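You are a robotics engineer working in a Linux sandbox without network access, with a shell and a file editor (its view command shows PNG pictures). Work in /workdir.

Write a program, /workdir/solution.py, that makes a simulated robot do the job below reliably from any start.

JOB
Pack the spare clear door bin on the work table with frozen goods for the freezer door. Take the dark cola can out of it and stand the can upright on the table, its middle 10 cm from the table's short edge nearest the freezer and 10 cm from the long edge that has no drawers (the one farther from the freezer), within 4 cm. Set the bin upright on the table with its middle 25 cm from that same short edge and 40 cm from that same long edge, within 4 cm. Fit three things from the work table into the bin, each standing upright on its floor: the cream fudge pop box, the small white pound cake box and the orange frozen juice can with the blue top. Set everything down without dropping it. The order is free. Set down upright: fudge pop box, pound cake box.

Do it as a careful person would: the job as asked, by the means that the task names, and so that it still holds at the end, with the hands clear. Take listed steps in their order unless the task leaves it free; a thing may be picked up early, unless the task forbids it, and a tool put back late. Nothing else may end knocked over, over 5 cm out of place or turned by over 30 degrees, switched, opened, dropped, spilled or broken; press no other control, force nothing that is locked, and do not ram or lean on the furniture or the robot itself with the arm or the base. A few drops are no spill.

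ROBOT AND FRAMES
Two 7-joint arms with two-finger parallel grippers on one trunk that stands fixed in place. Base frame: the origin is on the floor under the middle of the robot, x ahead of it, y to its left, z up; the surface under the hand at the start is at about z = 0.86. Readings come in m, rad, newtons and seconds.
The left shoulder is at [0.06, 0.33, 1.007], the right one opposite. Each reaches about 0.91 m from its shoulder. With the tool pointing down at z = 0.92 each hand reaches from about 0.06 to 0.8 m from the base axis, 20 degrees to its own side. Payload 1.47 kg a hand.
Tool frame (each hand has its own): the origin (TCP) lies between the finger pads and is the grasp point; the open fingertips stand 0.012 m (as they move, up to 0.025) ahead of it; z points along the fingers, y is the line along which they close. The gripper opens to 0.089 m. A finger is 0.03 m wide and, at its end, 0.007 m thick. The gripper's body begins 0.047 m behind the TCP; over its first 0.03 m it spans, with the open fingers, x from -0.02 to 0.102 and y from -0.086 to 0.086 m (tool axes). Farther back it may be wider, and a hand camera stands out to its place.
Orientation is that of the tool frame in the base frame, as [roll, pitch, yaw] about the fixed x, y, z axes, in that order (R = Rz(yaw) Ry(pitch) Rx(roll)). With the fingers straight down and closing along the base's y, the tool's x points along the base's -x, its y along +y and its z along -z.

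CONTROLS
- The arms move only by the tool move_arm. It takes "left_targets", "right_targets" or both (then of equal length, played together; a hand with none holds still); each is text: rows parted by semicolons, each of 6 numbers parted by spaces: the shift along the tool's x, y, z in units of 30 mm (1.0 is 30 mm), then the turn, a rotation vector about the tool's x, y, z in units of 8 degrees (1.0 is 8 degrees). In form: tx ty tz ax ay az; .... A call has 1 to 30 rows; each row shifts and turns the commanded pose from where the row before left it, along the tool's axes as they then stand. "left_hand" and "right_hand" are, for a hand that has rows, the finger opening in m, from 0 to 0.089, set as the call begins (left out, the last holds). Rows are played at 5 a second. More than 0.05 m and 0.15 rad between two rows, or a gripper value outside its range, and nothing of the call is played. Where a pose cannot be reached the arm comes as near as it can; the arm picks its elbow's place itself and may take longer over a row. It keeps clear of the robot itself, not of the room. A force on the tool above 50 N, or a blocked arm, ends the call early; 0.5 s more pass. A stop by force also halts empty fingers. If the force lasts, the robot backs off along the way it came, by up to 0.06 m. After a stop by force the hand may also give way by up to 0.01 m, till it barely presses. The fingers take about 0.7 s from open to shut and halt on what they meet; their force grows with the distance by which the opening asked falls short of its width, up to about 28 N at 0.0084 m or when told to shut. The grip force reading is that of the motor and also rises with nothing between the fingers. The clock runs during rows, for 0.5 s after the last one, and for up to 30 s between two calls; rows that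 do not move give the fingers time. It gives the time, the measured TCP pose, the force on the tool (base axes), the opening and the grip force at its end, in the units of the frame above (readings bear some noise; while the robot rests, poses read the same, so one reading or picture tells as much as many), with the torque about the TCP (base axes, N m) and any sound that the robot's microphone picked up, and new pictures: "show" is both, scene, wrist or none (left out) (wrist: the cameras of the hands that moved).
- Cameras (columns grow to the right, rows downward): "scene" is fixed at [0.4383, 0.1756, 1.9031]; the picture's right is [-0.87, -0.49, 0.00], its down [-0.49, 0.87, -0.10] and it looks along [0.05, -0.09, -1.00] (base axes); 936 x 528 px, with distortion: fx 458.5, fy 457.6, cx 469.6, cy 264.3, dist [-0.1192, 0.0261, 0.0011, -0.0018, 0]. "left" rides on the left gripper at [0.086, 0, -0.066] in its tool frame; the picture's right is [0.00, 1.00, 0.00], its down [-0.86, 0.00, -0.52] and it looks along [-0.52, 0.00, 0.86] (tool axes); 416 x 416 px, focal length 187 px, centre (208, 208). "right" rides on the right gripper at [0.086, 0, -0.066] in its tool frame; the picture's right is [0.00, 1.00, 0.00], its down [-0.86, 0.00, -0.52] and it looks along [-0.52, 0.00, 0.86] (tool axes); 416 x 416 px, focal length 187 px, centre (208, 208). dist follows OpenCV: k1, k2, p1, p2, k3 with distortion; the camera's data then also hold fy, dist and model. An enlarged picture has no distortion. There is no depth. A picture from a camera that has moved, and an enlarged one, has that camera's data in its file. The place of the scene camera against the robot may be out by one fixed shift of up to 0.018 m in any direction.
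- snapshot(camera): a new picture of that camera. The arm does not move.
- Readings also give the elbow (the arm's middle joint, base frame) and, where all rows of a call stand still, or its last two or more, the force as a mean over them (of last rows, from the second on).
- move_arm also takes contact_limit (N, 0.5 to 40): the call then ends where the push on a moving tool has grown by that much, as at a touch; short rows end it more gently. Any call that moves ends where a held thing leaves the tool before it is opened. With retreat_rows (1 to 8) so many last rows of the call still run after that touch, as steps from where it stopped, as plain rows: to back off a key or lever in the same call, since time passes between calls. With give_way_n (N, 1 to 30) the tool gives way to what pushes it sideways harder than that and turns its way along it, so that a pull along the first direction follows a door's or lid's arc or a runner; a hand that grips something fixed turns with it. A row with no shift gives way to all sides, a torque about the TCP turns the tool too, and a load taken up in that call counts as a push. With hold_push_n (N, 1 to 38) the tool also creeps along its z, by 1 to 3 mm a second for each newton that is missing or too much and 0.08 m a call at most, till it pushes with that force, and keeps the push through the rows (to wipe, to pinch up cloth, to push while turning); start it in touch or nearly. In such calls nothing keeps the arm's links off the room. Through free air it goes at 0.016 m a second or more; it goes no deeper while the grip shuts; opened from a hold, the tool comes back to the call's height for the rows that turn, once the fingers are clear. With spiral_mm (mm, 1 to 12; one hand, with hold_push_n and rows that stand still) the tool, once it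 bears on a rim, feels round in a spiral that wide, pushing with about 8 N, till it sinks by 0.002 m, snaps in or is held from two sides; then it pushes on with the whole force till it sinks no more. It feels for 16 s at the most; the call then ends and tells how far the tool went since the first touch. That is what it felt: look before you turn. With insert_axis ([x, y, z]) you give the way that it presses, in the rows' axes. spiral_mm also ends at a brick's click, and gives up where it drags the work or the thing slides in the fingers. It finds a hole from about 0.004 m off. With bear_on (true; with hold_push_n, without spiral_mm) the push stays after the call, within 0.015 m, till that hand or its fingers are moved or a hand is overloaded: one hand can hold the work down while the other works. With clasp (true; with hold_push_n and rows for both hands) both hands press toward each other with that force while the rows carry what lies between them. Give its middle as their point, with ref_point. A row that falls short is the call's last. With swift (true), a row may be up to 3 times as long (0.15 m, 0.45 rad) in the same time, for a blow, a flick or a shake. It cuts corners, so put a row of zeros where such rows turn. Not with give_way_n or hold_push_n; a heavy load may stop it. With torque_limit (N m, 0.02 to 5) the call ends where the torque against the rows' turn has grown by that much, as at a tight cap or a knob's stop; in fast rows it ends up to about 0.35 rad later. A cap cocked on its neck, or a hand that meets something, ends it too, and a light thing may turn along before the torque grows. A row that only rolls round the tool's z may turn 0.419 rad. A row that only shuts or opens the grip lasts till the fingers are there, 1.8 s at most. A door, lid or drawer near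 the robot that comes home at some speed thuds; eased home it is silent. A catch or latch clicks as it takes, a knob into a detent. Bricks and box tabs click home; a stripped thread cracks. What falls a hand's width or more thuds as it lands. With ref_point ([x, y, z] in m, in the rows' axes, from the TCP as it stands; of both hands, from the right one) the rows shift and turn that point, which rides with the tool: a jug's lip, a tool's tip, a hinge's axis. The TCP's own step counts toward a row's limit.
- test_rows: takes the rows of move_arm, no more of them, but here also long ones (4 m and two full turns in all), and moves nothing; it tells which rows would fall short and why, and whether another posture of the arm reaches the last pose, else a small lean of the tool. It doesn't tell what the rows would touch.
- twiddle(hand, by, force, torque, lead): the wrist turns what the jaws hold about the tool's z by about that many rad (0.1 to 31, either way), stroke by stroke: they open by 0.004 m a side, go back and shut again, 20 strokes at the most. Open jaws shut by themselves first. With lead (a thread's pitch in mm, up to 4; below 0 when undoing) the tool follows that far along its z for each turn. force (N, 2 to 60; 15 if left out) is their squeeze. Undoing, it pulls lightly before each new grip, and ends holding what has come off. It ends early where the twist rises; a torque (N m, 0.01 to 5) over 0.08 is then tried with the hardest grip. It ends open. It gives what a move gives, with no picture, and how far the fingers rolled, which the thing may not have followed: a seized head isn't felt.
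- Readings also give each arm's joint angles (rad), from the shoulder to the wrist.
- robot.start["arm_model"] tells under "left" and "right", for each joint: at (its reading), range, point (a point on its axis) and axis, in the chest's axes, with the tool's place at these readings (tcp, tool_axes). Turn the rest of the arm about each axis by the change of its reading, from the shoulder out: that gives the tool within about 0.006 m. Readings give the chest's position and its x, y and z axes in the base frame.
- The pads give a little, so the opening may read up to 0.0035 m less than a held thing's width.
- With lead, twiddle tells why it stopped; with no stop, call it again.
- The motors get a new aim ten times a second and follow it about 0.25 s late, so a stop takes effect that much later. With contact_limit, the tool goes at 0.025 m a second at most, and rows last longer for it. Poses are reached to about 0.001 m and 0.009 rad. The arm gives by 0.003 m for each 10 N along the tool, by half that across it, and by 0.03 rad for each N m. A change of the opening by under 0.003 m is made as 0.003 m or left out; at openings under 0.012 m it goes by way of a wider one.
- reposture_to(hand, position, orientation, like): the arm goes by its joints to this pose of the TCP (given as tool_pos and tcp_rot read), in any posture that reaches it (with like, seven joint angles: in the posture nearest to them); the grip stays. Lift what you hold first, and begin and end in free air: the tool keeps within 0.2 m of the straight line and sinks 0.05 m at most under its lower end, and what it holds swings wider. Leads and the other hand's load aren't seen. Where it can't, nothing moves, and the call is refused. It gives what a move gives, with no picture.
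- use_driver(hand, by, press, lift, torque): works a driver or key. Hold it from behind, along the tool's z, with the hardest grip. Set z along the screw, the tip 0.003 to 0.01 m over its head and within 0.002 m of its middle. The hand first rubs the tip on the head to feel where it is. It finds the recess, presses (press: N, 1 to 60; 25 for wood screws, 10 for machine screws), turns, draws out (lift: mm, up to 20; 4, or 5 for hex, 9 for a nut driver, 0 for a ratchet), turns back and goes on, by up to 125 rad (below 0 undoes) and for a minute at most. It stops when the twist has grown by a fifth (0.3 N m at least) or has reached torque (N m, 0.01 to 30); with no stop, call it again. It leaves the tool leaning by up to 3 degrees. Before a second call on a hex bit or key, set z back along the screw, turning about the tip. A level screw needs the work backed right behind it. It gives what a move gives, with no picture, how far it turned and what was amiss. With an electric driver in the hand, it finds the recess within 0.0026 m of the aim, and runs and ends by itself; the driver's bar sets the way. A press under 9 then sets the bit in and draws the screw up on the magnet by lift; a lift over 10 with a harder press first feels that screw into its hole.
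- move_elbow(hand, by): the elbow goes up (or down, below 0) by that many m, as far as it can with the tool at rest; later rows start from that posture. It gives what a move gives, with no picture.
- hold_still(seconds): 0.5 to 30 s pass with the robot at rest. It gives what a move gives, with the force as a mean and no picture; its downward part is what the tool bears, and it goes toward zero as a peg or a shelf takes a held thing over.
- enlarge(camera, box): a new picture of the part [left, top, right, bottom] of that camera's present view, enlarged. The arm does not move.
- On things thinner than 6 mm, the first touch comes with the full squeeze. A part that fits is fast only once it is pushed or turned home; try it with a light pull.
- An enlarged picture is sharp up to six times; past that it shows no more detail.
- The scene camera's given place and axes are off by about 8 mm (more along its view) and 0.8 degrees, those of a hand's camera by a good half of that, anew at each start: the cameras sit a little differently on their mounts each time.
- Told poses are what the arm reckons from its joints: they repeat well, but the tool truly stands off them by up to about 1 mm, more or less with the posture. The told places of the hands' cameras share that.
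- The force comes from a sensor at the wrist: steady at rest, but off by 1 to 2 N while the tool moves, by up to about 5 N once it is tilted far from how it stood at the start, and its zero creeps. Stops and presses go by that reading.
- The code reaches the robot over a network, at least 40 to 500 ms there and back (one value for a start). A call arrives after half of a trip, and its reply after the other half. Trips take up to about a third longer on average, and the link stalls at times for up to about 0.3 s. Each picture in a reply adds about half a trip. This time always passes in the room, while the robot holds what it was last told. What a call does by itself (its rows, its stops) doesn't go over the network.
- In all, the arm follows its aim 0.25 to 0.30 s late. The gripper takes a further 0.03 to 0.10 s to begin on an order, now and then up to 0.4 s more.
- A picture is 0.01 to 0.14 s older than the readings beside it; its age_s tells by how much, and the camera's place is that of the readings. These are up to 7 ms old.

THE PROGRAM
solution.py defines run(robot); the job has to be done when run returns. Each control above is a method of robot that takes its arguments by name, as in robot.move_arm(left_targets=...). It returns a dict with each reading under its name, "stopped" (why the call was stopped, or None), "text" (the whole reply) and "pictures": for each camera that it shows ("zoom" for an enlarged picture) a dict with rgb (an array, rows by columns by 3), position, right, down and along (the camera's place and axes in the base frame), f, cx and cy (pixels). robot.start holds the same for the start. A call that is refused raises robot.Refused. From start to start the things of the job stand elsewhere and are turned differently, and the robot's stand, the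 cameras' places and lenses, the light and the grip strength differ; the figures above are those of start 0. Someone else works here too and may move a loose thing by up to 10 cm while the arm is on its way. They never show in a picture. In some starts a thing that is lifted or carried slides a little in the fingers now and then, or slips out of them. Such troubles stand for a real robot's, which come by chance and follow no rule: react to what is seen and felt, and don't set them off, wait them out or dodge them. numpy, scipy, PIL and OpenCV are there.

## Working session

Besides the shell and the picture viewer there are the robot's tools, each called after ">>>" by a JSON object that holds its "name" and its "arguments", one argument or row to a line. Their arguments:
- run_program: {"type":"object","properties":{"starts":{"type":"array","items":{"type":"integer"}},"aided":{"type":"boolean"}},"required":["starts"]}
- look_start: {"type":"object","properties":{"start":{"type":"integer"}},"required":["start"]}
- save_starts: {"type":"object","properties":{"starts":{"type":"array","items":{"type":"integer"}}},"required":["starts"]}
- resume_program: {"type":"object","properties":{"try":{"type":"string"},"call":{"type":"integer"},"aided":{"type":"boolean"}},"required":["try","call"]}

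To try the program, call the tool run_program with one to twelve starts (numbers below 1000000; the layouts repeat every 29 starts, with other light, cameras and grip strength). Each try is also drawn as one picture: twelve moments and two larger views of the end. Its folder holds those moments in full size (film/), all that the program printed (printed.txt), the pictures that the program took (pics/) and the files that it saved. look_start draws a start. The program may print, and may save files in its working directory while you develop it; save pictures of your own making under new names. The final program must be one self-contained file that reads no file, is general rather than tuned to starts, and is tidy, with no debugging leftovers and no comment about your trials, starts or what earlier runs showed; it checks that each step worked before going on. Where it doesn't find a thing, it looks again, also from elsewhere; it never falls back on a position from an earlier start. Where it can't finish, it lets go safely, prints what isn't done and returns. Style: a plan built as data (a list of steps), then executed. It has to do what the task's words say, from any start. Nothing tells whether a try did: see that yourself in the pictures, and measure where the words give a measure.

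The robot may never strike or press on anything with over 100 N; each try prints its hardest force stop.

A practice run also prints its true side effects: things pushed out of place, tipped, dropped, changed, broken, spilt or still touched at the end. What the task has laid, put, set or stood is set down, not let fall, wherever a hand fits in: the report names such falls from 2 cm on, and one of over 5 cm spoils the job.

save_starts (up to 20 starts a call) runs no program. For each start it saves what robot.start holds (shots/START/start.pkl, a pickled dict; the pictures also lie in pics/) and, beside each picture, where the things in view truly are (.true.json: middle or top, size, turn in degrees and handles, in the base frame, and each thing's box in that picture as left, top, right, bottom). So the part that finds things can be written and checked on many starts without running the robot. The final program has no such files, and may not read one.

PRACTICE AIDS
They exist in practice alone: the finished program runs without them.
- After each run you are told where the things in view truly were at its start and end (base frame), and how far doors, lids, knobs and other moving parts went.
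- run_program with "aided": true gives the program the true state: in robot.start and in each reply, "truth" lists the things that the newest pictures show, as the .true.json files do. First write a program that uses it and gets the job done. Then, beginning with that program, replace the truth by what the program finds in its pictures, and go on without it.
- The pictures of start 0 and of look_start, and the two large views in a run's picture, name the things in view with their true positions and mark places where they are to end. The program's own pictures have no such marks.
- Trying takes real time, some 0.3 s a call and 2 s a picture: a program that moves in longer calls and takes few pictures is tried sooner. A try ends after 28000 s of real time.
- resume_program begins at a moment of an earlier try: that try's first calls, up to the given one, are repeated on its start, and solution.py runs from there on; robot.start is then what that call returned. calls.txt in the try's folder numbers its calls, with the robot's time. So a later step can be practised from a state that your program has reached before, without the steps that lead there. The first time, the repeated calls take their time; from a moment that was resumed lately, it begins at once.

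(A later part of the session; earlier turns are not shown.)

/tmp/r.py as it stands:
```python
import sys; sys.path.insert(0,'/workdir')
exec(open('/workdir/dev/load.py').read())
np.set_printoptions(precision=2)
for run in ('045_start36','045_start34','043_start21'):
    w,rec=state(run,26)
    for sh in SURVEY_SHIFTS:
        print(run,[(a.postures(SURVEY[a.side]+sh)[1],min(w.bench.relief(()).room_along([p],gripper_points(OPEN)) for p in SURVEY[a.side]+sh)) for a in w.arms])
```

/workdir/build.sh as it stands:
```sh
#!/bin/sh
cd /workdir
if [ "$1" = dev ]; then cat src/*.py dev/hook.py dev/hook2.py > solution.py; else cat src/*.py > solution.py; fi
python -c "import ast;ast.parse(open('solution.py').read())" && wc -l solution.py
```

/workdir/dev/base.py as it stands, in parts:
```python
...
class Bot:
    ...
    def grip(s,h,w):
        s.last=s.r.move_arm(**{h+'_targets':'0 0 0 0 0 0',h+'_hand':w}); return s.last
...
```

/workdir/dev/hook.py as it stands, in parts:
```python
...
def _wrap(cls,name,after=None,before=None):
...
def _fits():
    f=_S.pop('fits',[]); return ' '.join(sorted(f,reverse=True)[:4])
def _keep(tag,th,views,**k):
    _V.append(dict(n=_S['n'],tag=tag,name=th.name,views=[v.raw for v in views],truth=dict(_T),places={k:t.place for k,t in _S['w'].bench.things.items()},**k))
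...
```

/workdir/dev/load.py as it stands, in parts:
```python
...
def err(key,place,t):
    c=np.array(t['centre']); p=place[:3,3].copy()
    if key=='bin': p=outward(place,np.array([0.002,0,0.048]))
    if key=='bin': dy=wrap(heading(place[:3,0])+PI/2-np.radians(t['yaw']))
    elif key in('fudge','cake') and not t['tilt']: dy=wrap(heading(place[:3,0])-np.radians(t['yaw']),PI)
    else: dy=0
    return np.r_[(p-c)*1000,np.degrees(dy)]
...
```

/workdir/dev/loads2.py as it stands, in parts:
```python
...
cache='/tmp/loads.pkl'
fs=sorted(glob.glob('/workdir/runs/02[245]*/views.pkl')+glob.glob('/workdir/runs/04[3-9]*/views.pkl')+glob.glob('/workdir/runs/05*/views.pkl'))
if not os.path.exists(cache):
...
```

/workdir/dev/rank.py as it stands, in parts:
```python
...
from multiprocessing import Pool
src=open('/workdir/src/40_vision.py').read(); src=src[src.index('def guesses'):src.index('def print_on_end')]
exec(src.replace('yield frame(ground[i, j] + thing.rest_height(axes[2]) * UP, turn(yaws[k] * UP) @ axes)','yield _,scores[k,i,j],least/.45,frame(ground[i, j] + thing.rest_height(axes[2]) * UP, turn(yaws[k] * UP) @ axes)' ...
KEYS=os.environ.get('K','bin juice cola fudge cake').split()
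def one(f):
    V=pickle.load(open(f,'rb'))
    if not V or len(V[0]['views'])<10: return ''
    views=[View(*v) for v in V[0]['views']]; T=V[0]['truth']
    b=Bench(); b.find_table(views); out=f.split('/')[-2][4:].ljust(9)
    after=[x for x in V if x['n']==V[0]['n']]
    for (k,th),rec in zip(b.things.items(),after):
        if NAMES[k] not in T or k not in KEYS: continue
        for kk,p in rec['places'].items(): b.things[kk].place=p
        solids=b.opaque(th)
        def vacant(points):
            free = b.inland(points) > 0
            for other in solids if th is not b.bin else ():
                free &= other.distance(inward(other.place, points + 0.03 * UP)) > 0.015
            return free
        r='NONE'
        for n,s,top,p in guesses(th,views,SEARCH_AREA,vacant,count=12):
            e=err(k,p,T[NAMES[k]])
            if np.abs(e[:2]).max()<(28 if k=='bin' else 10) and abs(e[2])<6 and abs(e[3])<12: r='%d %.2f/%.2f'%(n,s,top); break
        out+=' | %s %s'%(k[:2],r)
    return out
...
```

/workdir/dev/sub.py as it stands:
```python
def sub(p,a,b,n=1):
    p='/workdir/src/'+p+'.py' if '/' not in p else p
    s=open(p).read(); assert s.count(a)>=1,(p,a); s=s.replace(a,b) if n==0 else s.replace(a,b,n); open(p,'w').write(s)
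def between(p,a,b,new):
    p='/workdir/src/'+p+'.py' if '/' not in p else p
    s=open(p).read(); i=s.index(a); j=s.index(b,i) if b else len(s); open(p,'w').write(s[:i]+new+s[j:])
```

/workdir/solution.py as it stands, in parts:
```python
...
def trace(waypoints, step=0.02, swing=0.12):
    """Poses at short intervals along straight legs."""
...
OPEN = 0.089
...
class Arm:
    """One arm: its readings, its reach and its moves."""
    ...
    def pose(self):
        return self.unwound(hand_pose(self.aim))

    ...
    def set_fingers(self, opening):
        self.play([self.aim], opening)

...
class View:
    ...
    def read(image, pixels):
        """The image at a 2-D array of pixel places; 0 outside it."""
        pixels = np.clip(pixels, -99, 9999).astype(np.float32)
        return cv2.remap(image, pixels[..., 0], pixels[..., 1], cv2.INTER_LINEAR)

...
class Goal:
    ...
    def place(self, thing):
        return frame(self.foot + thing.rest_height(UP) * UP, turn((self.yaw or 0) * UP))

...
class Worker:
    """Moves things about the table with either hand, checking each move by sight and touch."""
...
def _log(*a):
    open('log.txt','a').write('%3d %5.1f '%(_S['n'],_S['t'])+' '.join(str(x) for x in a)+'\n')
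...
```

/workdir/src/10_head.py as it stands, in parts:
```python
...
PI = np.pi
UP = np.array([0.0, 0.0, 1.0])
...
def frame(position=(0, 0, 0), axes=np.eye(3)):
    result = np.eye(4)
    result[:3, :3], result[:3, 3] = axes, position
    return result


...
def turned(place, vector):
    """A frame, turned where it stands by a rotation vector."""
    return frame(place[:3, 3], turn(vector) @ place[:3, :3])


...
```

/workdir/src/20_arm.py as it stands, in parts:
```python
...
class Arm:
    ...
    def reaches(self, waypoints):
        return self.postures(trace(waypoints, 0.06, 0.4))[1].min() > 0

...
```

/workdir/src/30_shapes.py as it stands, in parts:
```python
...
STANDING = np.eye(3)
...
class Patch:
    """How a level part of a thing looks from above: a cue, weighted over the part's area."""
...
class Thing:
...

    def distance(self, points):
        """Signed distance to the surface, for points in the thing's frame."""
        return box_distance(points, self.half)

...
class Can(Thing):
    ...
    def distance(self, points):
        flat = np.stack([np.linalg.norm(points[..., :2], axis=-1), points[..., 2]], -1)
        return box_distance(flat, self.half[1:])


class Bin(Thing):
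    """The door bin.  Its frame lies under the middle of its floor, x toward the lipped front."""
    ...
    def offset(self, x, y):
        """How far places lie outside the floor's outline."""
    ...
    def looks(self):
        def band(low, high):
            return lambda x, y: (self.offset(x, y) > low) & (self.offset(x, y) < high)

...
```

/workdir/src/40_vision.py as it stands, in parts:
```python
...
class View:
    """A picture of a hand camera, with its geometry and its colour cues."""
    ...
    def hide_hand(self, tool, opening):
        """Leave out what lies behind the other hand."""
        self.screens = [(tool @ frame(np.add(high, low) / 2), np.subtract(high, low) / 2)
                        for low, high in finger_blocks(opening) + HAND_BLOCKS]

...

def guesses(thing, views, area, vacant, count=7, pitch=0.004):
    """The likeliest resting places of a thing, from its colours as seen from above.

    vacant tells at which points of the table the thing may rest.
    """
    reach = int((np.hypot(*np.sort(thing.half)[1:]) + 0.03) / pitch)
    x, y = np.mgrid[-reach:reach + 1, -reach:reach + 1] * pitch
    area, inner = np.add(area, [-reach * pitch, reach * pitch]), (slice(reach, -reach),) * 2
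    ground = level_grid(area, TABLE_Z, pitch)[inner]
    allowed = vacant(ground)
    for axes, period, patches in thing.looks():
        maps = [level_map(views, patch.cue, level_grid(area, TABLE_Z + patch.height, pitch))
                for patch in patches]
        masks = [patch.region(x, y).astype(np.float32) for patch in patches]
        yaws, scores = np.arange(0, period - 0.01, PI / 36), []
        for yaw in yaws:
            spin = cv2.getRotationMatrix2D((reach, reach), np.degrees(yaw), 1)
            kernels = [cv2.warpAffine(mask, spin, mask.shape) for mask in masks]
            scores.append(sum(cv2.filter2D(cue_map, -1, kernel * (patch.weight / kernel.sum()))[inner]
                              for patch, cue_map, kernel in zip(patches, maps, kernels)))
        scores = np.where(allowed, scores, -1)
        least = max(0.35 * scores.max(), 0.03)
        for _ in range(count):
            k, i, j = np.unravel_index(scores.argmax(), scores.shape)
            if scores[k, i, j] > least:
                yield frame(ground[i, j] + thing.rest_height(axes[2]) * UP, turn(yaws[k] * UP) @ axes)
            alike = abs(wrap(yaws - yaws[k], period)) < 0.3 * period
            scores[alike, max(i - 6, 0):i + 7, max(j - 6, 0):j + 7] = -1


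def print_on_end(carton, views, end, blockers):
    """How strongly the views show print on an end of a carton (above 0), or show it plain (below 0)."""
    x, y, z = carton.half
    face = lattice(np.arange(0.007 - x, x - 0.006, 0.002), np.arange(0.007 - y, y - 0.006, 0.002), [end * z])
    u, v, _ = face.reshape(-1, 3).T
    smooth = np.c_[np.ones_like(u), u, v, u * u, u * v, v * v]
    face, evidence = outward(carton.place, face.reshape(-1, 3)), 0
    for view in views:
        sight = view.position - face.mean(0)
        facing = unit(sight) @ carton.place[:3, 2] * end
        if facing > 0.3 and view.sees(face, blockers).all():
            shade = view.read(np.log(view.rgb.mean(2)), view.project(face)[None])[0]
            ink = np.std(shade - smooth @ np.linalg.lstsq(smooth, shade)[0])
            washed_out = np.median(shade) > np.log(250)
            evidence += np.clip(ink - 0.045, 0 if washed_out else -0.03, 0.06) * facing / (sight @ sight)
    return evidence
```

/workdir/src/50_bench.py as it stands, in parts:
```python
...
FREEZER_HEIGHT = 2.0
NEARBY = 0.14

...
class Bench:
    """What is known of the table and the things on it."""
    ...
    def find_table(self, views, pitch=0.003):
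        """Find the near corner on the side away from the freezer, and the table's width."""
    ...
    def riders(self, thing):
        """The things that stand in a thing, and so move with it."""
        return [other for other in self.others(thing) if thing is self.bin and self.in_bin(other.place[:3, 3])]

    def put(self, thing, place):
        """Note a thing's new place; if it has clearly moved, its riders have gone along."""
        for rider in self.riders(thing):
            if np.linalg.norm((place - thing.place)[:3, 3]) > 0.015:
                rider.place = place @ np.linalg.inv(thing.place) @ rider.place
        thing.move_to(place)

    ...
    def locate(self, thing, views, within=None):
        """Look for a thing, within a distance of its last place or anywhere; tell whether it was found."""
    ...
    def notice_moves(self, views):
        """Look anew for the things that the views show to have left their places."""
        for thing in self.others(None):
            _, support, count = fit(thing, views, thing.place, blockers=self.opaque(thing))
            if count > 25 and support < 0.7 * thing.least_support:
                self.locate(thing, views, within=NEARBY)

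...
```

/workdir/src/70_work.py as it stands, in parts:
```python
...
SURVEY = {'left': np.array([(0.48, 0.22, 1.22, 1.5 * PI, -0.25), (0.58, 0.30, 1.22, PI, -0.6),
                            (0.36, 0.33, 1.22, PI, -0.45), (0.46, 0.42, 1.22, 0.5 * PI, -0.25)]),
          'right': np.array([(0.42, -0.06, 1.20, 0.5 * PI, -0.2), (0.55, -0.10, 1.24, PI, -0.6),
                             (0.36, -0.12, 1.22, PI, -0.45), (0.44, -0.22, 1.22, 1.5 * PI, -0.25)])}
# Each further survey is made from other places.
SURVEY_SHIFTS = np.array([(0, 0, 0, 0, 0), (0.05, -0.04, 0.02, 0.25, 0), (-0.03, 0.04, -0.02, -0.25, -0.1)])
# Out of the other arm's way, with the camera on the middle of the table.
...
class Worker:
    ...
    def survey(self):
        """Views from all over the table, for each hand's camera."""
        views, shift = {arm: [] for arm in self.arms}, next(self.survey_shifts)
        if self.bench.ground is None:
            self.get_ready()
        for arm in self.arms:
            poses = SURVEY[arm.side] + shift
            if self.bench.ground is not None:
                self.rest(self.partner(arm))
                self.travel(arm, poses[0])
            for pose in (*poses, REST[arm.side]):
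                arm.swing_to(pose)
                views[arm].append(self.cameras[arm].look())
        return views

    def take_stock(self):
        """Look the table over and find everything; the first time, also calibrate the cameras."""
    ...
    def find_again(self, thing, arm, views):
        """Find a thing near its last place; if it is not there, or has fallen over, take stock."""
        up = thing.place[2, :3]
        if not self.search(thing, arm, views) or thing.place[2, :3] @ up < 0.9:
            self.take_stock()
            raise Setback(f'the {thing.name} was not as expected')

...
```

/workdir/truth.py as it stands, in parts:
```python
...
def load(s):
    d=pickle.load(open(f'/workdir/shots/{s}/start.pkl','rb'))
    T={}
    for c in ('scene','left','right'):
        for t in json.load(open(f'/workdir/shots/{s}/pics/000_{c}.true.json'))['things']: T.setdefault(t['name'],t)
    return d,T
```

```bash
cd /workdir && python - <<'EOF'
exec(open('/workdir/dev/sub.py').read())
sub('70_work',"(0.05, -0.04, 0.02, 0.25, 0), (-0.03, 0.04, -0.02, -0.25, -0.1)","(0.05, -0.04, 0.02, 0, 0.1), (-0.03, 0.04, -0.02, 0, -0.1)")
EOF
python /tmp/r.py | head -3
cat > dev/t_slip.py <<'EOF'


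# ---- test: let the load go once, part of the way through the lift or the carry
_go=Arm.go; _dl=Worker.deliver; _pl=Arm.play; _I={'left':None,'right':None,'cur':None}
def _play(self,frames,opening=None,**k):
    if opening is not None: _I[self.side]=opening
    return _pl(self,frames,opening,**k)
Arm.play=_play
def _deliver(self,thing,hold,goals):
    if 'rng' not in _I:
        _I['rng']=np.random.default_rng(int(abs(self.bench.bin.place[0,3])*1e7)); _I['todo']=list(_I['rng'].permutation(list(self.bench.things))[:3])
    key=[k for k,t in self.bench.things.items() if t is thing][0]
    if key in _I['todo']: _I['todo'].remove(key); _I['cur']=(key,hold,_I['rng'].uniform(0.02,0.09))
    return _dl(self,thing,hold,goals)
Worker.deliver=_deliver
def _go2(self,*way,**k):
    if _I['cur']:
        key,hold,h=_I['cur']
        P=trace([self.pose,*way]); far=np.linalg.norm((P-hold.grip)[:,:3],axis=1)>h
        if far.any():
            _I['cur']=None; _go(self,P[far.argmax()],**k); was=_I[self.side]
            _log('=== INJECT',key,'%.0f mm up'%((self.pose[2]-hold.grip[2])*1000))
            self.set_fingers(min(OPEN,hold.width+0.012)); self.set_fingers(was)
    return _go(self,*way,**k)
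Arm.go=_go2
EOF
./build.sh dev; cat dev/t_slip.py >> solution.py
```

```text
045_start36 [(array([0.53, 0.5 , 0.51, 0.31]), 0.022), (array([0.47, 0.91, 1.05, 0.86]), 0.022)]
045_start36 [(array([-0.08,  0.56,  0.43,  0.37]), 0.022), (array([0.34, 0.57, 1.06, 0.53]), 0.022)]
045_start36 [(array([0.55, 0.5 , 0.41, 0.17]), 0.022), (array([0.44, 0.88, 0.95, 1.07]), 0.022)]
1851 solution.py
```

>>> {"name": "run_program", "arguments": {
  "starts": [44,45,46,47,48,49],
  "aided": true
}}

```text
start 44: the program ran to its end; ended at 560 s after 305 calls; force stops 0; side effects: none; picture: runs/046_start44/film.png
truly, at the start (base frame, m): drink can middle [0.61, 0.108, 0.921], turned 90.0 degrees; work table top [0.95, 0.15, 0.86], turned 90.0 degrees; door bin middle [0.612, 0.108, 0.908], turned 90.0 degrees; fudge pop box middle [0.439, -0.147, 0.922], turned 87.0 degrees; spare door bin top [0.61, 0.108, 0.863], turned 90.0 degrees; pound cake box middle [0.831, 0.335, 0.922], turned -145.0 degrees; frozen juice can middle [0.384, 0.214, 0.915], turned -92.0 degrees
truly, at the end (base frame, m): drink can middle [0.35, -0.15, 0.917], turned 90.0 degrees; work table top [0.95, 0.15, 0.86], turned 90.0 degrees; door bin middle [0.501, 0.152, 0.908], turned 90.0 degrees; fudge pop box middle [0.528, 0.159, 0.926], turned 90.0 degrees; spare door bin top [0.498, 0.152, 0.863], turned 90.0 degrees; pound cake box middle [0.466, 0.097, 0.926], turned -90.0 degrees; frozen juice can middle [0.468, 0.21, 0.919], turned -92.0 degrees
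truly, parts that move: cloth drawer slides from 0 (shut) to 360 (open) mm: -0 at the start, -0 to -0 on the way, -0 at the end
Setback: the door bin slipped out of the fingers
Setback: left arm: no clear way

start 45: the program ran to its end; ended at 347 s after 221 calls; force stops 0; side effects: cake was dropped, not set down; picture: runs/046_start45/film.png
truly, at the start (base frame, m): drink can middle [0.666, 0.1, 0.921], turned 90.0 degrees; work table top [0.9, 0.1, 0.86], turned 90.0 degrees; door bin middle [0.668, 0.1, 0.908], turned 90.0 degrees; fudge pop box middle [0.764, -0.163, 0.922], turned -125.0 degrees; spare door bin top [0.666, 0.1, 0.863], turned 90.0 degrees; pound cake box middle [0.707, 0.423, 0.922], turned -155.0 degrees; frozen juice can middle [0.511, 0.329, 0.915], turned 4.0 degrees
truly, at the end (base frame, m): drink can middle [0.301, -0.202, 0.917], turned 112.0 degrees; work table top [0.9, 0.1, 0.86], turned 90.0 degrees; door bin middle [0.448, 0.101, 0.908], turned 91.0 degrees; fudge pop box middle [0.477, 0.107, 0.926], turned -89.0 degrees; spare door bin top [0.446, 0.101, 0.863], turned 91.0 degrees; pound cake box middle [0.409, 0.024, 0.926], turned -90.0 degrees; frozen juice can middle [0.414, 0.162, 0.919], turned 4.0 degrees
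truly, parts that move: cloth drawer slides from 0 (shut) to 360 (open) mm: -0 at the start, -0 to -0 on the way, -0 at the end; kitchen scale tare button slides from 0 (shut) to 2 (open) mm: -0 at the start, -0 to -0 on the way, -0 at the end
Setback: the pound cake box slipped out of the fingers

start 46: the program ran to its end; ended at 581 s after 314 calls; force stops 0; side effects: none; picture: runs/046_start46/film.png
truly, at the start (base frame, m): drink can middle [0.56, 0.071, 0.921], turned 90.0 degrees; work table top [0.9, 0.1, 0.86], turned 90.0 degrees; door bin middle [0.562, 0.071, 0.908], turned 90.0 degrees; fudge pop box middle [0.677, -0.206, 0.922], turned 120.0 degrees; spare door bin top [0.56, 0.071, 0.863], turned 90.0 degrees; pound cake box middle [0.6, 0.377, 0.922], turned -64.0 degrees; frozen juice can middle [0.377, 0.336, 0.915], turned 10.0 degrees
truly, at the end (base frame, m): drink can middle [0.303, -0.201, 0.917], turned 91.0 degrees; work table top [0.9, 0.1, 0.86], turned 90.0 degrees; door bin middle [0.454, 0.1, 0.908], turned 90.0 degrees; fudge pop box middle [0.482, 0.106, 0.926], turned 90.0 degrees; spare door bin top [0.451, 0.1, 0.863], turned 90.0 degrees; pound cake box middle [0.418, 0.046, 0.926], turned -90.0 degrees; frozen juice can middle [0.42, 0.158, 0.919], turned 9.0 degrees
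truly, parts that move: cloth drawer slides from 0 (shut) to 360 (open) mm: -0 at the start, -0 to -0 on the way, -0 at the end; kitchen scale tare button slides from 0 (shut) to 2 (open) mm: -0 at the start, -0 to -0 on the way, -0 at the end
Setback: left arm: no clear way
Setback: the door bin was not as expected
Setback: the door bin was not as expected
Setback: left arm: no clear way
Setback: the frozen juice can was not as expected

start 47: the program ran to its end; ended at 759 s after 398 calls; force stops 0; side effects: none; picture: runs/046_start47/film.png
truly, at the start (base frame, m): drink can middle [0.617, 0.1, 0.921], turned 90.0 degrees; work table top [0.9, 0.1, 0.86], turned 90.0 degrees; door bin middle [0.619, 0.1, 0.908], turned 90.0 degrees; fudge pop box middle [0.527, -0.196, 0.922], turned 144.0 degrees; spare door bin top [0.617, 0.1, 0.863], turned 90.0 degrees; pound cake box middle [0.704, 0.418, 0.922], turned 155.0 degrees; frozen juice can middle [0.373, 0.406, 0.915], turned -161.0 degrees
truly, at the end (base frame, m): drink can middle [0.3, -0.2, 0.917], turned 113.0 degrees; work table top [0.9, 0.1, 0.86], turned 90.0 degrees; door bin middle [0.45, 0.101, 0.908], turned 91.0 degrees; fudge pop box middle [0.479, 0.106, 0.926], turned -90.0 degrees; spare door bin top [0.448, 0.101, 0.863], turned 91.0 degrees; pound cake box middle [0.416, 0.046, 0.926], turned 91.0 degrees; frozen juice can middle [0.417, 0.159, 0.919], turned -161.0 degrees
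truly, parts that move: cloth drawer slides from 0 (shut) to 360 (open) mm: -0 at the start, -0 to -0 on the way, -0 at the end
Setback: left arm: no clear way
Setback: the frozen juice can was not as expected
Setback: the pound cake box was not as expected
Setback: the fudge pop box slipped out of the fingers
Setback: left arm: no clear way

start 48: the program ran to its end; ended at 424 s after 263 calls; force stops 0; side effects: none; picture: runs/046_start48/film.png
truly, at the start (base frame, m): drink can middle [0.56, 0.148, 0.921], turned 90.0 degrees; work table top [0.9, 0.1, 0.86], turned 90.0 degrees; door bin middle [0.562, 0.148, 0.908], turned 90.0 degrees; fudge pop box middle [0.585, -0.145, 0.922], turned -3.0 degrees; spare door bin top [0.56, 0.148, 0.863], turned 90.0 degrees; pound cake box middle [0.492, 0.447, 0.922], turned -168.0 degrees; frozen juice can middle [0.247, 0.338, 0.915], turned -174.0 degrees
truly, at the end (base frame, m): drink can middle [0.299, -0.199, 0.917], turned 90.0 degrees; work table top [0.9, 0.1, 0.86], turned 90.0 degrees; door bin middle [0.452, 0.103, 0.908], turned 90.0 degrees; fudge pop box middle [0.48, 0.111, 0.926], turned 90.0 degrees; spare door bin top [0.45, 0.103, 0.863], turned 90.0 degrees; pound cake box middle [0.419, 0.049, 0.926], turned -90.0 degrees; frozen juice can middle [0.419, 0.161, 0.919], turned -173.0 degrees
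truly, parts that move: cloth drawer slides from 0 (shut) to 360 (open) mm: -0 at the start, -0 to -0 on the way, -0 at the end
Setback: left arm: no clear way

start 49: the program ran to its end; ended at 716 s after 375 calls; force stops 0; side effects: cake broken; picture: runs/046_start49/film.png
truly, at the start (base frame, m): drink can middle [0.56, 0.204, 0.921], turned 90.0 degrees; work table top [0.9, 0.15, 0.86], turned 90.0 degrees; door bin middle [0.562, 0.204, 0.908], turned 90.0 degrees; fudge pop box middle [0.491, -0.114, 0.922], turned 101.0 degrees; spare door bin top [0.56, 0.204, 0.863], turned 90.0 degrees; pound cake box middle [0.475, 0.512, 0.922], turned 85.0 degrees; frozen juice can middle [0.352, 0.399, 0.915], turned 178.0 degrees
truly, at the end (base frame, m): drink can middle [0.301, -0.152, 0.917], turned 90.0 degrees; work table top [0.9, 0.15, 0.86], turned 90.0 degrees; door bin middle [0.448, 0.147, 0.908], turned 90.0 degrees; fudge pop box middle [0.476, 0.152, 0.926], turned 91.0 degrees; spare door bin top [0.445, 0.147, 0.863], turned 90.0 degrees; pound cake box middle [0.412, 0.093, 0.926], turned 91.0 degrees; frozen juice can middle [0.414, 0.207, 0.919], turned 178.0 degrees
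truly, parts that move: cloth drawer slides from 0 (shut) to 360 (open) mm: -0 at the start, -0 to -0 on the way, -0 at the end
Setback: the door bin slipped out of the fingers
Setback: left arm: no clear way
Setback: the pound cake box slipped out of the fingers
```

```bash
cd /workdir && for s in 44 45 46 47 48 49; do echo == $s; grep -E "INJECT|SETBACK|TRUTH.*tilt [1-9][0-9]|False|STOP.*(thud|sound)|pound.*lack|squeezed 0.06|Trace" runs/046_start$s/log.txt | sed 's/  */ /g; s/frozen juice can/juice/; s/pound cake box/cake/; s/fudge pop box/fudge/' | cut -c1-125; done
```

```text
== 44
 37 94.9 === INJECT cola 25 mm up
 67 143.0 === INJECT bin 75 mm up
 70 147.4 SETBACK in deliver the door bin slipped out of the fingers
146 268.1 squeezed 0.0646 3.6
154 282.1 TEST cake 3.0N slid 0 lack 0.00
185 325.2 squeezed 0.0646 3.8
193 338.3 TEST cake 2.7N slid 1 lack 0.00
229 405.9 === INJECT fudge 76 mm up
232 413.1 SETBACK in deliver the fudge slipped out of the fingers
237 417.0 locate fudge False err [ 95.3 308.2 3.5 3.1] tilt 0/0 0.41/42 0.24/73 0.23/69 0.23/58 0.8s
239 417.0 locate fudge False err [ 95.3 308.2 3.5 3.1] tilt 0/0 0.45/49 0.29/77 0.28/52 0.25/75 0.7s
239 417.0 SETBACK in travel left arm: no clear way
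244 432.5 refit fudge False err [ 95.3 308.2 3.5 3.1] tilt 0/0 0.13/222
== 45
 66 125.6 === INJECT bin 25 mm up
120 196.2 squeezed 0.0652 4.0
128 207.5 TEST cake 2.5N slid -1 lack 0.12
137 215.9 squeezed 0.0648 3.9
145 227.1 TEST cake 2.9N slid 1 lack 0.00
147 230.2 === INJECT cake 42 mm up
174 278.6 SETBACK in deliver the cake slipped out of the fingers
201 316.5 === INJECT fudge 32 mm up
== 46
 37 91.1 === INJECT cola 25 mm up
 61 127.9 locate door bin False err [-50.6 23. 0. -2.1] tilt 0/0 0.19/78 0.18/78 0.17/126 0.16/117 1.4s
 63 127.9 locate door bin False err [-50.6 23. 0. -2.1] tilt 0/0 0.94/50 0.90/10 0.84/31 0.79/52 0.9s
 65 127.9 locate door bin False err [-50.6 23. 0. -2.1] tilt 0/0 0.16/117 0.16/117 0.16/116 0.15/77 1.3s
 65 127.9 SETBACK in travel left arm: no clear way
 68 138.4 locate door bin False err [-50.6 23. 0. -2.1] tilt 0/0 0.17/70 0.16/117 0.15/77 0.15/126 1.3s
 70 138.4 locate door bin False err [-50.6 23. 0. -2.1] tilt 0/0 1.00/10 0.96/50 0.88/32 0.75/52 0.9s
 72 138.4 locate door bin False err [-50.6 23. 0. -2.1] tilt 0/0 0.17/70 0.16/126 0.15/77 0.15/117 1.4s
 94 182.6 SETBACK in bring the door bin was not as expected
105 217.8 === INJECT bin 38 mm up
109 224.9 SETBACK in deliver the door bin slipped out of the fingers
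114 229.4 locate door bin False err [-154.3 51.6 0. -3. ] tilt 0/0 0.05/171 0.04/168 0.04/167 0.03/175 0.9s
116 229.4 locate door bin False err [-154.3 51.6 0. -3. ] tilt 0/0 0.03/175 0.03/166 0.02/173 0.01/172 1.0s
138 272.9 SETBACK in let_go the door bin was not as expected
175 341.0 === INJECT juice 59 mm up
178 346.9 SETBACK in deliver the juice slipped out of the fingers
183 350.7 locate juice False err [ 51.7 -175.2 3.5 0. ] tilt 0/0 0.38/40 0.30/51 0.18/39 0.17/36 0.5s
185 350.7 locate juice False err [ 51.7 -175.2 3.5 0. ] tilt 0/0 0.17/83 0.3s
185 350.7 SETBACK in travel left arm: no clear way
188 360.8 locate juice False err [ 51.7 -175.2 3.5 0. ] tilt 0/0 0.62/137 0.23/78 0.23/78 0.3s
190 360.8 locate juice False err [ 51.7 -175.2 3.5 0. ] tilt 0/0 0.95/39 0.94/50 0.75/51 0.20/35 0.5s
192 360.8 locate juice False err [ 51.7 -175.2 3.5 0. ] tilt 0/0 0.22/78 0.3s
214 400.4 SETBACK in bring the juice was not as expected
253 475.3 squeezed 0.0644 4.2
261 487.4 TEST cake 3.1N slid 2 lack 0.00
== 47
 89 183.8 === INJECT juice 83 mm up
 93 192.6 SETBACK in deliver the juice slipped out of the fingers
 98 197.1 locate juice False err [ 46.5 -198.9 3.5 0. ] tilt 0/0 0.35/38 0.26/39 0.22/42 0.22/37 0.6s
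100 197.1 locate juice False err [ 46.5 -198.9 3.5 0. ] tilt 0/0 0.14/82 0.3s
100 197.1 SETBACK in travel left arm: no clear way
103 207.8 locate juice False err [ 46.5 -198.9 3.5 0. ] tilt 0/0 0.44/131 0.18/77 0.18/77 0.3s
105 207.8 locate juice False err [ 46.5 -198.9 3.5 0. ] tilt 0/0 1.00/50 0.84/37 0.82/51 0.13/35 0.5s
107 207.8 locate juice False err [ 46.5 -198.9 3.5 0. ] tilt 0/0 0.20/77 0.3s
129 253.1 SETBACK in bring the juice was not as expected
168 337.1 squeezed 0.0648 2.2
176 350.4 TEST cake 1.7N slid -1 lack 0.25
185 363.1 squeezed 0.0612 3.8
193 376.7 TEST cake 2.9N slid 0 lack 0.00
195 380.5 === INJECT cake 47 mm up
198 388.9 SETBACK in deliver the cake slipped out of the fingers
203 392.8 locate cake False err [-243.3 -305.9 3.5 -59. ] tilt 0/0 0.32/51 0.30/50 0.28/59 0.23/40 0.6s
205 392.8 locate cake False err [-243.3 -305.9 3.5 -59. ] tilt 0/0 0.38/59 0.34/55 0.28/77 0.28/55 0.5s
227 434.7 SETBACK in let_go the cake was not as expected
240 472.5 squeezed 0.064 2.9
248 483.9 TEST cake 1.8N slid 12 lack 0.25
257 495.7 squeezed 0.0616 3.6
265 509.6 TEST cake 2.5N slid 1 lack 0.11
275 523.9 squeezed 0.0608 4.4
283 536.9 TEST cake 3.4N slid 0 lack 0.00
319 602.0 === INJECT fudge 60 mm up
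322 609.4 SETBACK in deliver the fudge slipped out of the fingers
327 613.5 locate fudge False err [-39.2 260. 3.5 -65.6] tilt 0/0 0.34/69 0.26/51 0.23/84 0.20/73 0.7s
334 623.1 refit fudge False err [-40.5 257.3 3.5 -64.2] tilt 0/0 0.30/240
334 623.1 SETBACK in travel left arm: no clear way
338 623.1 refit fudge False err [-40.5 257.3 3.5 -64.2] tilt 0/0 0.28/240
== 48
 66 130.5 === INJECT bin 25 mm up
124 204.1 squeezed 0.0648 3.0
132 215.3 TEST cake 2.7N slid 1 lack 0.09
141 223.9 squeezed 0.064 4.6
149 235.0 TEST cake 3.6N slid 1 lack 0.00
150 236.7 === INJECT cake 25 mm up
188 295.0 === INJECT fudge 69 mm up
191 301.1 SETBACK in deliver the fudge slipped out of the fingers
196 304.3 locate fudge False err [-100.8 214.8 3.5 40.5] tilt 0/0 0.29/69 0.26/63 0.24/58 0.20/69 0.7s
198 304.3 locate fudge False err [-100.8 214.8 3.5 40.5] tilt 0/0 0.35/69 0.29/66 0.24/66 0.22/81 0.7s
199 312.1 SETBACK in travel left arm: no clear way
203 312.1 refit fudge False err [-100.8 214.8 3.5 40.5] tilt 0/0 0.25/206
== 49
 65 150.7 === INJECT bin 47 mm up
 68 155.5 SETBACK in deliver the door bin slipped out of the fingers
138 274.7 squeezed 0.0644 3.9
146 288.6 TEST cake 2.9N slid 1 lack 0.00
147 290.7 === INJECT cake 25 mm up
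175 354.6 TRUTH cake [0.428, 0.096, 1.015] 90.0 -> [0.288, 0.045, 0.912] 78.0 tilt 119
176 356.2 TRUTH cake [0.288, 0.045, 0.912] 78.0 -> [0.272, 0.049, 0.885] 77.0 tilt 90
176 356.2 STOP move_elbow ['heard: thud']
176 356.2 SETBACK in deliver the cake slipped out of the fingers
181 360.3 SETBACK in travel left arm: no clear way
196 397.0 squeezed 0.0644 4.3
204 410.4 TEST cake 3.5N slid 6 lack 0.09
213 422.8 squeezed 0.064 2.7
221 435.3 TEST cake 2.2N slid 8 lack 0.17
230 448.4 squeezed 0.062 3.3
238 462.3 TEST cake 2.8N slid 1 lack 0.00
239 464.3 TRUTH cake [0.276, 0.048, 0.885] 77.0 -> [0.286, 0.045, 0.905] 77.0 tilt 70
240 469.5 SETBACK in deliver the cake slipped out of the fingers
265 515.7 squeezed 0.0632 3.2
273 529.8 TEST cake 2.0N slid -1 lack 0.21
282 542.9 squeezed 0.0628 2.3
290 557.0 TEST cake 2.1N slid -0 lack 0.20
308 585.8 TEST cake 3.5N slid -0 lack 0.00
342 648.2 === INJECT fudge 37 mm up
```

```bash
cd /workdir && python - <<'EOF'
exec(open('/workdir/dev/sub.py').read())
sub('70_work',"            poses = SURVEY[arm.side] + shift\n","            poses = [pose for pose in SURVEY[arm.side] + shift if arm.reaches([pose])]\n")
sub('70_work',"(0.05, -0.04, 0.02, 0, 0.1)","(0.05, 0, 0.02, 0, -0.1)")
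sub('70_work',"(-0.03, 0.04, -0.02, 0, -0.1)","(-0.03, 0.04, -0.02, 0, 0.1)")
sub('70_work',"""thing.place[2, :3] @ up < 0.9:
            self.take_stock()""","""thing.place[2, :3] @ up < 0.9:
            thing.place = None
            self.take_stock()""")
EOF
python /tmp/r.py | head -3
cat > /tmp/b.py <<'EOF'
import sys; sys.path.insert(0,'/workdir')
exec(open('/workdir/dev/load.py').read())
ims=[]
for run,n in (('046_start46',61),('046_start46',63),('043_start23',73)):
    V=pickle.load(open('/workdir/runs/%s/views.pkl'%run,'rb'))
    r=[r for r in V if r['n']==n and r['name']=='door bin'][-1]
    views=[View(*v) for v in r['views']]
    ims.append(np.vstack([np.hstack([cv2.resize(x.astype(np.uint8),(330,330)) for x in (np.clip(v.rgb-10,0,255)[...,::-1],np.dstack([v.cues['ridge']*v.open_view*255]*3))]) for v in views]))
cv2.imwrite('/tmp/show.png',np.hstack(ims))
EOF
python /tmp/b.py
```

```text
045_start36 [(array([0.53, 0.5 , 0.51, 0.31]), 0.022), (array([0.47, 0.91, 1.05, 0.86]), 0.022)]
045_start36 [(array([0.02, 0.51, 0.51, 0.27]), 0.022), (array([-1.  ,  0.8 ,  1.11,  0.62]), 0.022)]
045_start36 [(array([0.52, 0.51, 0.41, 0.27]), 0.022), (array([0.55, 0.86, 1.09, 0.97]), 0.022)]
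```

View /tmp/show.png

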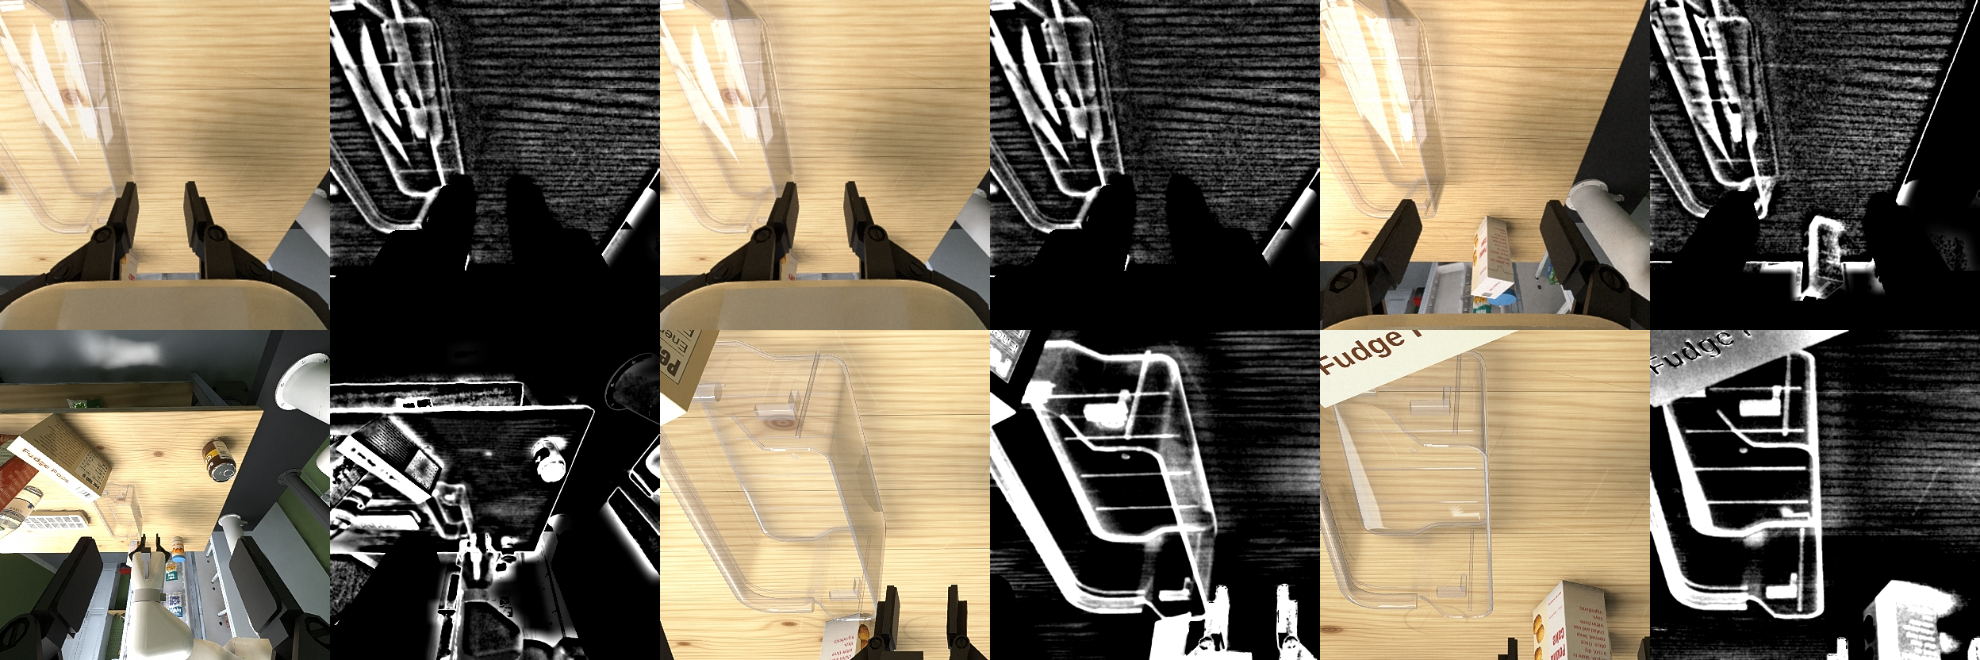

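```bash
cd /workdir && cat >> dev/hook2.py <<'EOF'
_wrap(Bench,'notice_moves',lambda s,r,v:_fits(),lambda s,v:_keep('notice',s.bin,v))
EOF
cat > dev/binsearch.py <<'EOF'
import sys; sys.path.insert(0,'/workdir')
exec(open('/workdir/dev/load.py').read())
from multiprocessing import Pool
cache='/tmp/bins.pkl'
if not os.path.exists(cache):
    R=[]; rng=np.random.default_rng(0)
    for f in sorted(glob.glob('/workdir/runs/04[3-9]*/views.pkl')):
        V=pickle.load(open(f,'rb')); b=Bench(); b.find_table([View(*v) for v in V[0]['views']])
        for r in V:
            if r['name']=='door bin' and r['tag']!='load' and len(r['views'])==2:
                t=r['truth']['door bin']; moved=np.abs(err('bin',r['places']['bin'],t)[:2]).max()>20
                if t['tilt']==0 and (moved or rng.random()<0.18):
                    r.update(run=f.split('/')[-2],corner=b.corner,width=b.width,moved=moved); R.append(r)
    pickle.dump(R,open(cache,'wb'))
R=pickle.load(open(cache,'rb'))
def one(i):
    r=R[i]; b=Bench(); b.corner,b.width=r['corner'],r['width']
    for k,p in r['places'].items(): b.things[k].place=p
    n=len(b.riders(b.bin))
    if not r['moved']:
        a=np.random.default_rng(i).uniform(0,7); b.put(b.bin,frame(0.07*np.array([np.cos(a),np.sin(a),0]))@turned(b.bin.place,0.1*np.sin(5*a)*UP))
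    V=[View(*v) for v in r['views']]; V[1].hide_hand(r['views'][0][1],r['views'][0][2])
    ok=b.locate(b.bin,V,within=0.14); e=np.abs(err('bin',b.bin.place,r['truth']['door bin'])).max()
    return r['run'][4:],r['n'],r['moved'],n,'ok' if ok and e<5 else 'WRONG%.0f'%e if ok else 'miss'
def evaluate():
    t=time.time()
    with Pool(2) as p: O=p.map(one,range(len(R)))
    print(Counter((int(o[2]),o[3],o[4][:5]) for o in O).most_common(),'%.1fs'%((time.time()-t)*2/len(R)))
    print([o[:2]+o[3:] for o in O if o[4]!='ok' and (o[2] or o[4]!='miss')])
EOF
cat > /tmp/b.py <<'EOF'
exec(open('/workdir/dev/binsearch.py').read())
evaluate()
src=open('/workdir/src/40_vision.py').read(); src=src[src.index('def guesses'):src.index('def print_on_end')]
exec(src.replace("least = max(0.35 * scores.max(), 0.03)","least = 0.5*(scores.max()+np.median(scores[:,allowed]))"))
evaluate()
def looks(self):
    def band(low,high,x0=-1,x1=1): return lambda x,y:(self.offset(x,y)>low)&(self.offset(x,y)<high)&(x>x0)&(x<x1)
    yield STANDING,2*PI,[Patch('ridge',0.004,band(-0.002,0.004),0.35),Patch('ridge',0.072,band(0.002,0.015,0.012),0.3),Patch('ridge',0.094,band(0.001,0.007,-1,-0.035),0.25),Patch('ridge',0.04,band(-0.001,0.005),0.1),
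       Patch('ridge',0.04,band(0.025,0.04),-0.15),Patch('ridge',0.094,band(0.011,0.02,-1,-0.035),-0.1)]
Bin.looks=looks
evaluate()
EOF
OMP_NUM_THREADS=1 python -u /tmp/b.py | sed 's/np.True_/T/g'
```

```text
[((0, 1, 'ok'), 14), ((0, 0, 'ok'), 11), ((1, 0, 'miss'), 11), ((0, 2, 'ok'), 9), ((1, 0, 'ok'), 8), ((0, 3, 'miss'), 4), ((0, 3, 'ok'), 4), ((0, 2, 'WRONG'), 2), ((0, 3, 'WRONG'), 2), ((0, 2, 'miss'), 1), ((1, 3, 'ok'), 1)] 1.4s
[('start19', 152, 2, 'WRONG128'), ('start19', 184, 3, 'WRONG66'), ('start23', 73, 0, 'miss'), ('start23', 73, 0, 'miss'), ('start26', 131, 2, 'WRONG180'), ('start33', 256, 3, 'WRONG93'), ('start35', 55, 0, 'miss'), ('start46', 61, 0, 'miss'), ('start46', 63, 0, 'miss'), ('start46', 65, 0, 'miss'), ('start46', 68, 0, 'miss'), ('start46', 70, 0, 'miss'), ('start46', 72, 0, 'miss'), ('start46', 114, 0, 'miss'), ('start46', 116, 0, 'miss')]
[((0, 1, 'ok'), 14), ((0, 0, 'ok'), 11), ((1, 0, 'ok'), 11), ((0, 3, 'ok'), 9), ((0, 2, 'ok'), 9), ((1, 0, 'miss'), 8), ((0, 2, 'WRONG'), 3), ((0, 3, 'miss'), 1), ((1, 3, 'ok'), 1)] 1.8s
[('start19', 152, 2, 'WRONG128'), ('start26', 131, 2, 'WRONG180'), ('start41', 150, 2, 'WRONG180'), ('start46', 61, 0, 'miss'), ('start46', 63, 0, 'miss'), ('start46', 65, 0, 'miss'), ('start46', 68, 0, 'miss'), ('start46', 70, 0, 'miss'), ('start46', 72, 0, 'miss'), ('start46', 114, 0, 'miss'), ('start46', 116, 0, 'miss')]
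[((1, 0, 'ok'), 17), ((0, 1, 'ok'), 14), ((0, 2, 'ok'), 12), ((0, 0, 'ok'), 11), ((0, 3, 'ok'), 10), ((1, 3, 'ok'), 1), ((1, 0, 'WRONG'), 1), ((1, 0, 'miss'), 1)] 2.0s
[('start46', 114, 0, 'WRONG66'), ('start46', 116, 0, 'miss')]
```

```bash
cd /workdir && python - <<'EOF'
exec(open('/workdir/dev/sub.py').read())
between('30_shapes',"        def band(low, high):","    def distance(self, points):\n        \"\"\"Distance to the walls",'''        def band(low, high, back=-1.0, front=1.0):
            return lambda x, y: (self.offset(x, y) > low) & (self.offset(x, y) < high) & (x > back) & (x < front)

        yield STANDING, 2 * PI, [Patch('ridge', 0.004, band(-0.002, 0.004), 0.35),
                                 Patch('ridge', 0.04, band(-0.001, 0.005), 0.1),
                                 Patch('ridge', 0.04, band(0.025, 0.04), -0.15),
                                 Patch('ridge', 0.072, band(0.002, 0.015, back=0.012), 0.3),
                                 Patch('ridge', 0.094, band(0.001, 0.007, front=-0.035), 0.25),
                                 Patch('ridge', 0.094, band(0.011, 0.02, front=-0.035), -0.1)]

''')
sub('40_vision',"""        scores = np.where(allowed, scores, -1)
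        least = max(0.35 * scores.max(), 0.03)
""","""        usual, scores = np.median(scores), np.where(allowed, scores, -1)
        least = usual + 0.4 * (scores.max() - usual)
""")
sub('50_bench',"NEARBY = 0.14","NEARBY = 0.18")
sub('70_work',"(0.05, 0, 0.02, 0, -0.1)","(0.04, 0.02, 0.02, 0, 0)")
sub('/workdir/dev/rank.py',"least/.45","least")
sub('/workdir/dev/rank.py',"'%d %.2f/%.2f'%(n,s,top)","'%d %.2f/%.2f'%(n,s-top,s)")
sub('/workdir/dev/binsearch.py',"within=0.14","within=NEARBY")
EOF
python /tmp/r.py | head -3; echo "exec(open('/workdir/dev/binsearch.py').read());evaluate()" > /tmp/b.py; export OMP_NUM_THREADS=1; python /tmp/b.py;  python dev/rank.py 'runs/02[245]*/views.pkl' 'runs/04[3456]*/views.pkl' > /tmp/rank.txt; grep -c . /tmp/rank.txt; grep -E "NONE| [2-9][0-9]* -?0" /tmp/rank.txt;  for c in 2 3 4 5 6; do awk -F'|' -v c=$c '{print $c}' /tmp/rank.txt | awk '{print $3}' | sort -n | head -4 | tr '\n' ' '; echo; done
```

```text
045_start36 [(array([0.53, 0.5 , 0.51, 0.31]), 0.022), (array([0.47, 0.91, 1.05, 0.86]), 0.022)]
045_start36 [(array([0.21, 0.51, 0.48, 0.29]), 0.022), (array([-0.1 ,  0.64,  1.08,  0.6 ]), 0.022)]
045_start36 [(array([0.52, 0.51, 0.41, 0.27]), 0.022), (array([0.55, 0.86, 1.09, 0.97]), 0.022)]
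[((1, 0, 'ok'), 19), ((0, 1, 'ok'), 14), ((0, 2, 'ok'), 12), ((0, 0, 'ok'), 11), ((0, 3, 'ok'), 9), ((0, 3, 'miss'), 1), ((1, 3, 'ok'), 1)] 2.0s
[]
52
start2    | bi 0 0.63/0.56 | ju 0 0.67/0.92 | co 0 0.54/0.56 | fu 0 0.45/0.74 | ca 2 0.23/0.41
start36   | bi 0 0.65/0.61 | ju 0 0.63/0.86 | co 0 0.50/0.52 | fu 0 0.46/0.76 | ca 3 0.17/0.48
start37   | bi 0 0.61/0.53 | ju 0 0.67/0.92 | co 0 0.54/0.58 | fu 0 0.40/0.67 | ca 2 0.22/0.41
0.57/0.47 0.60/0.51 0.61/0.53 0.62/0.51 
0.57/0.75 0.58/0.77 0.60/0.81 0.62/0.84 
0.43/0.38 0.43/0.39 0.43/0.39 0.45/0.44 
0.36/0.60 0.36/0.60 0.37/0.61 0.38/0.63 
0.17/0.48 0.22/0.41 0.23/0.41 0.24/0.44 
```

```bash
cd /workdir && ./build.sh dev
```

```text
1850 solution.py
```

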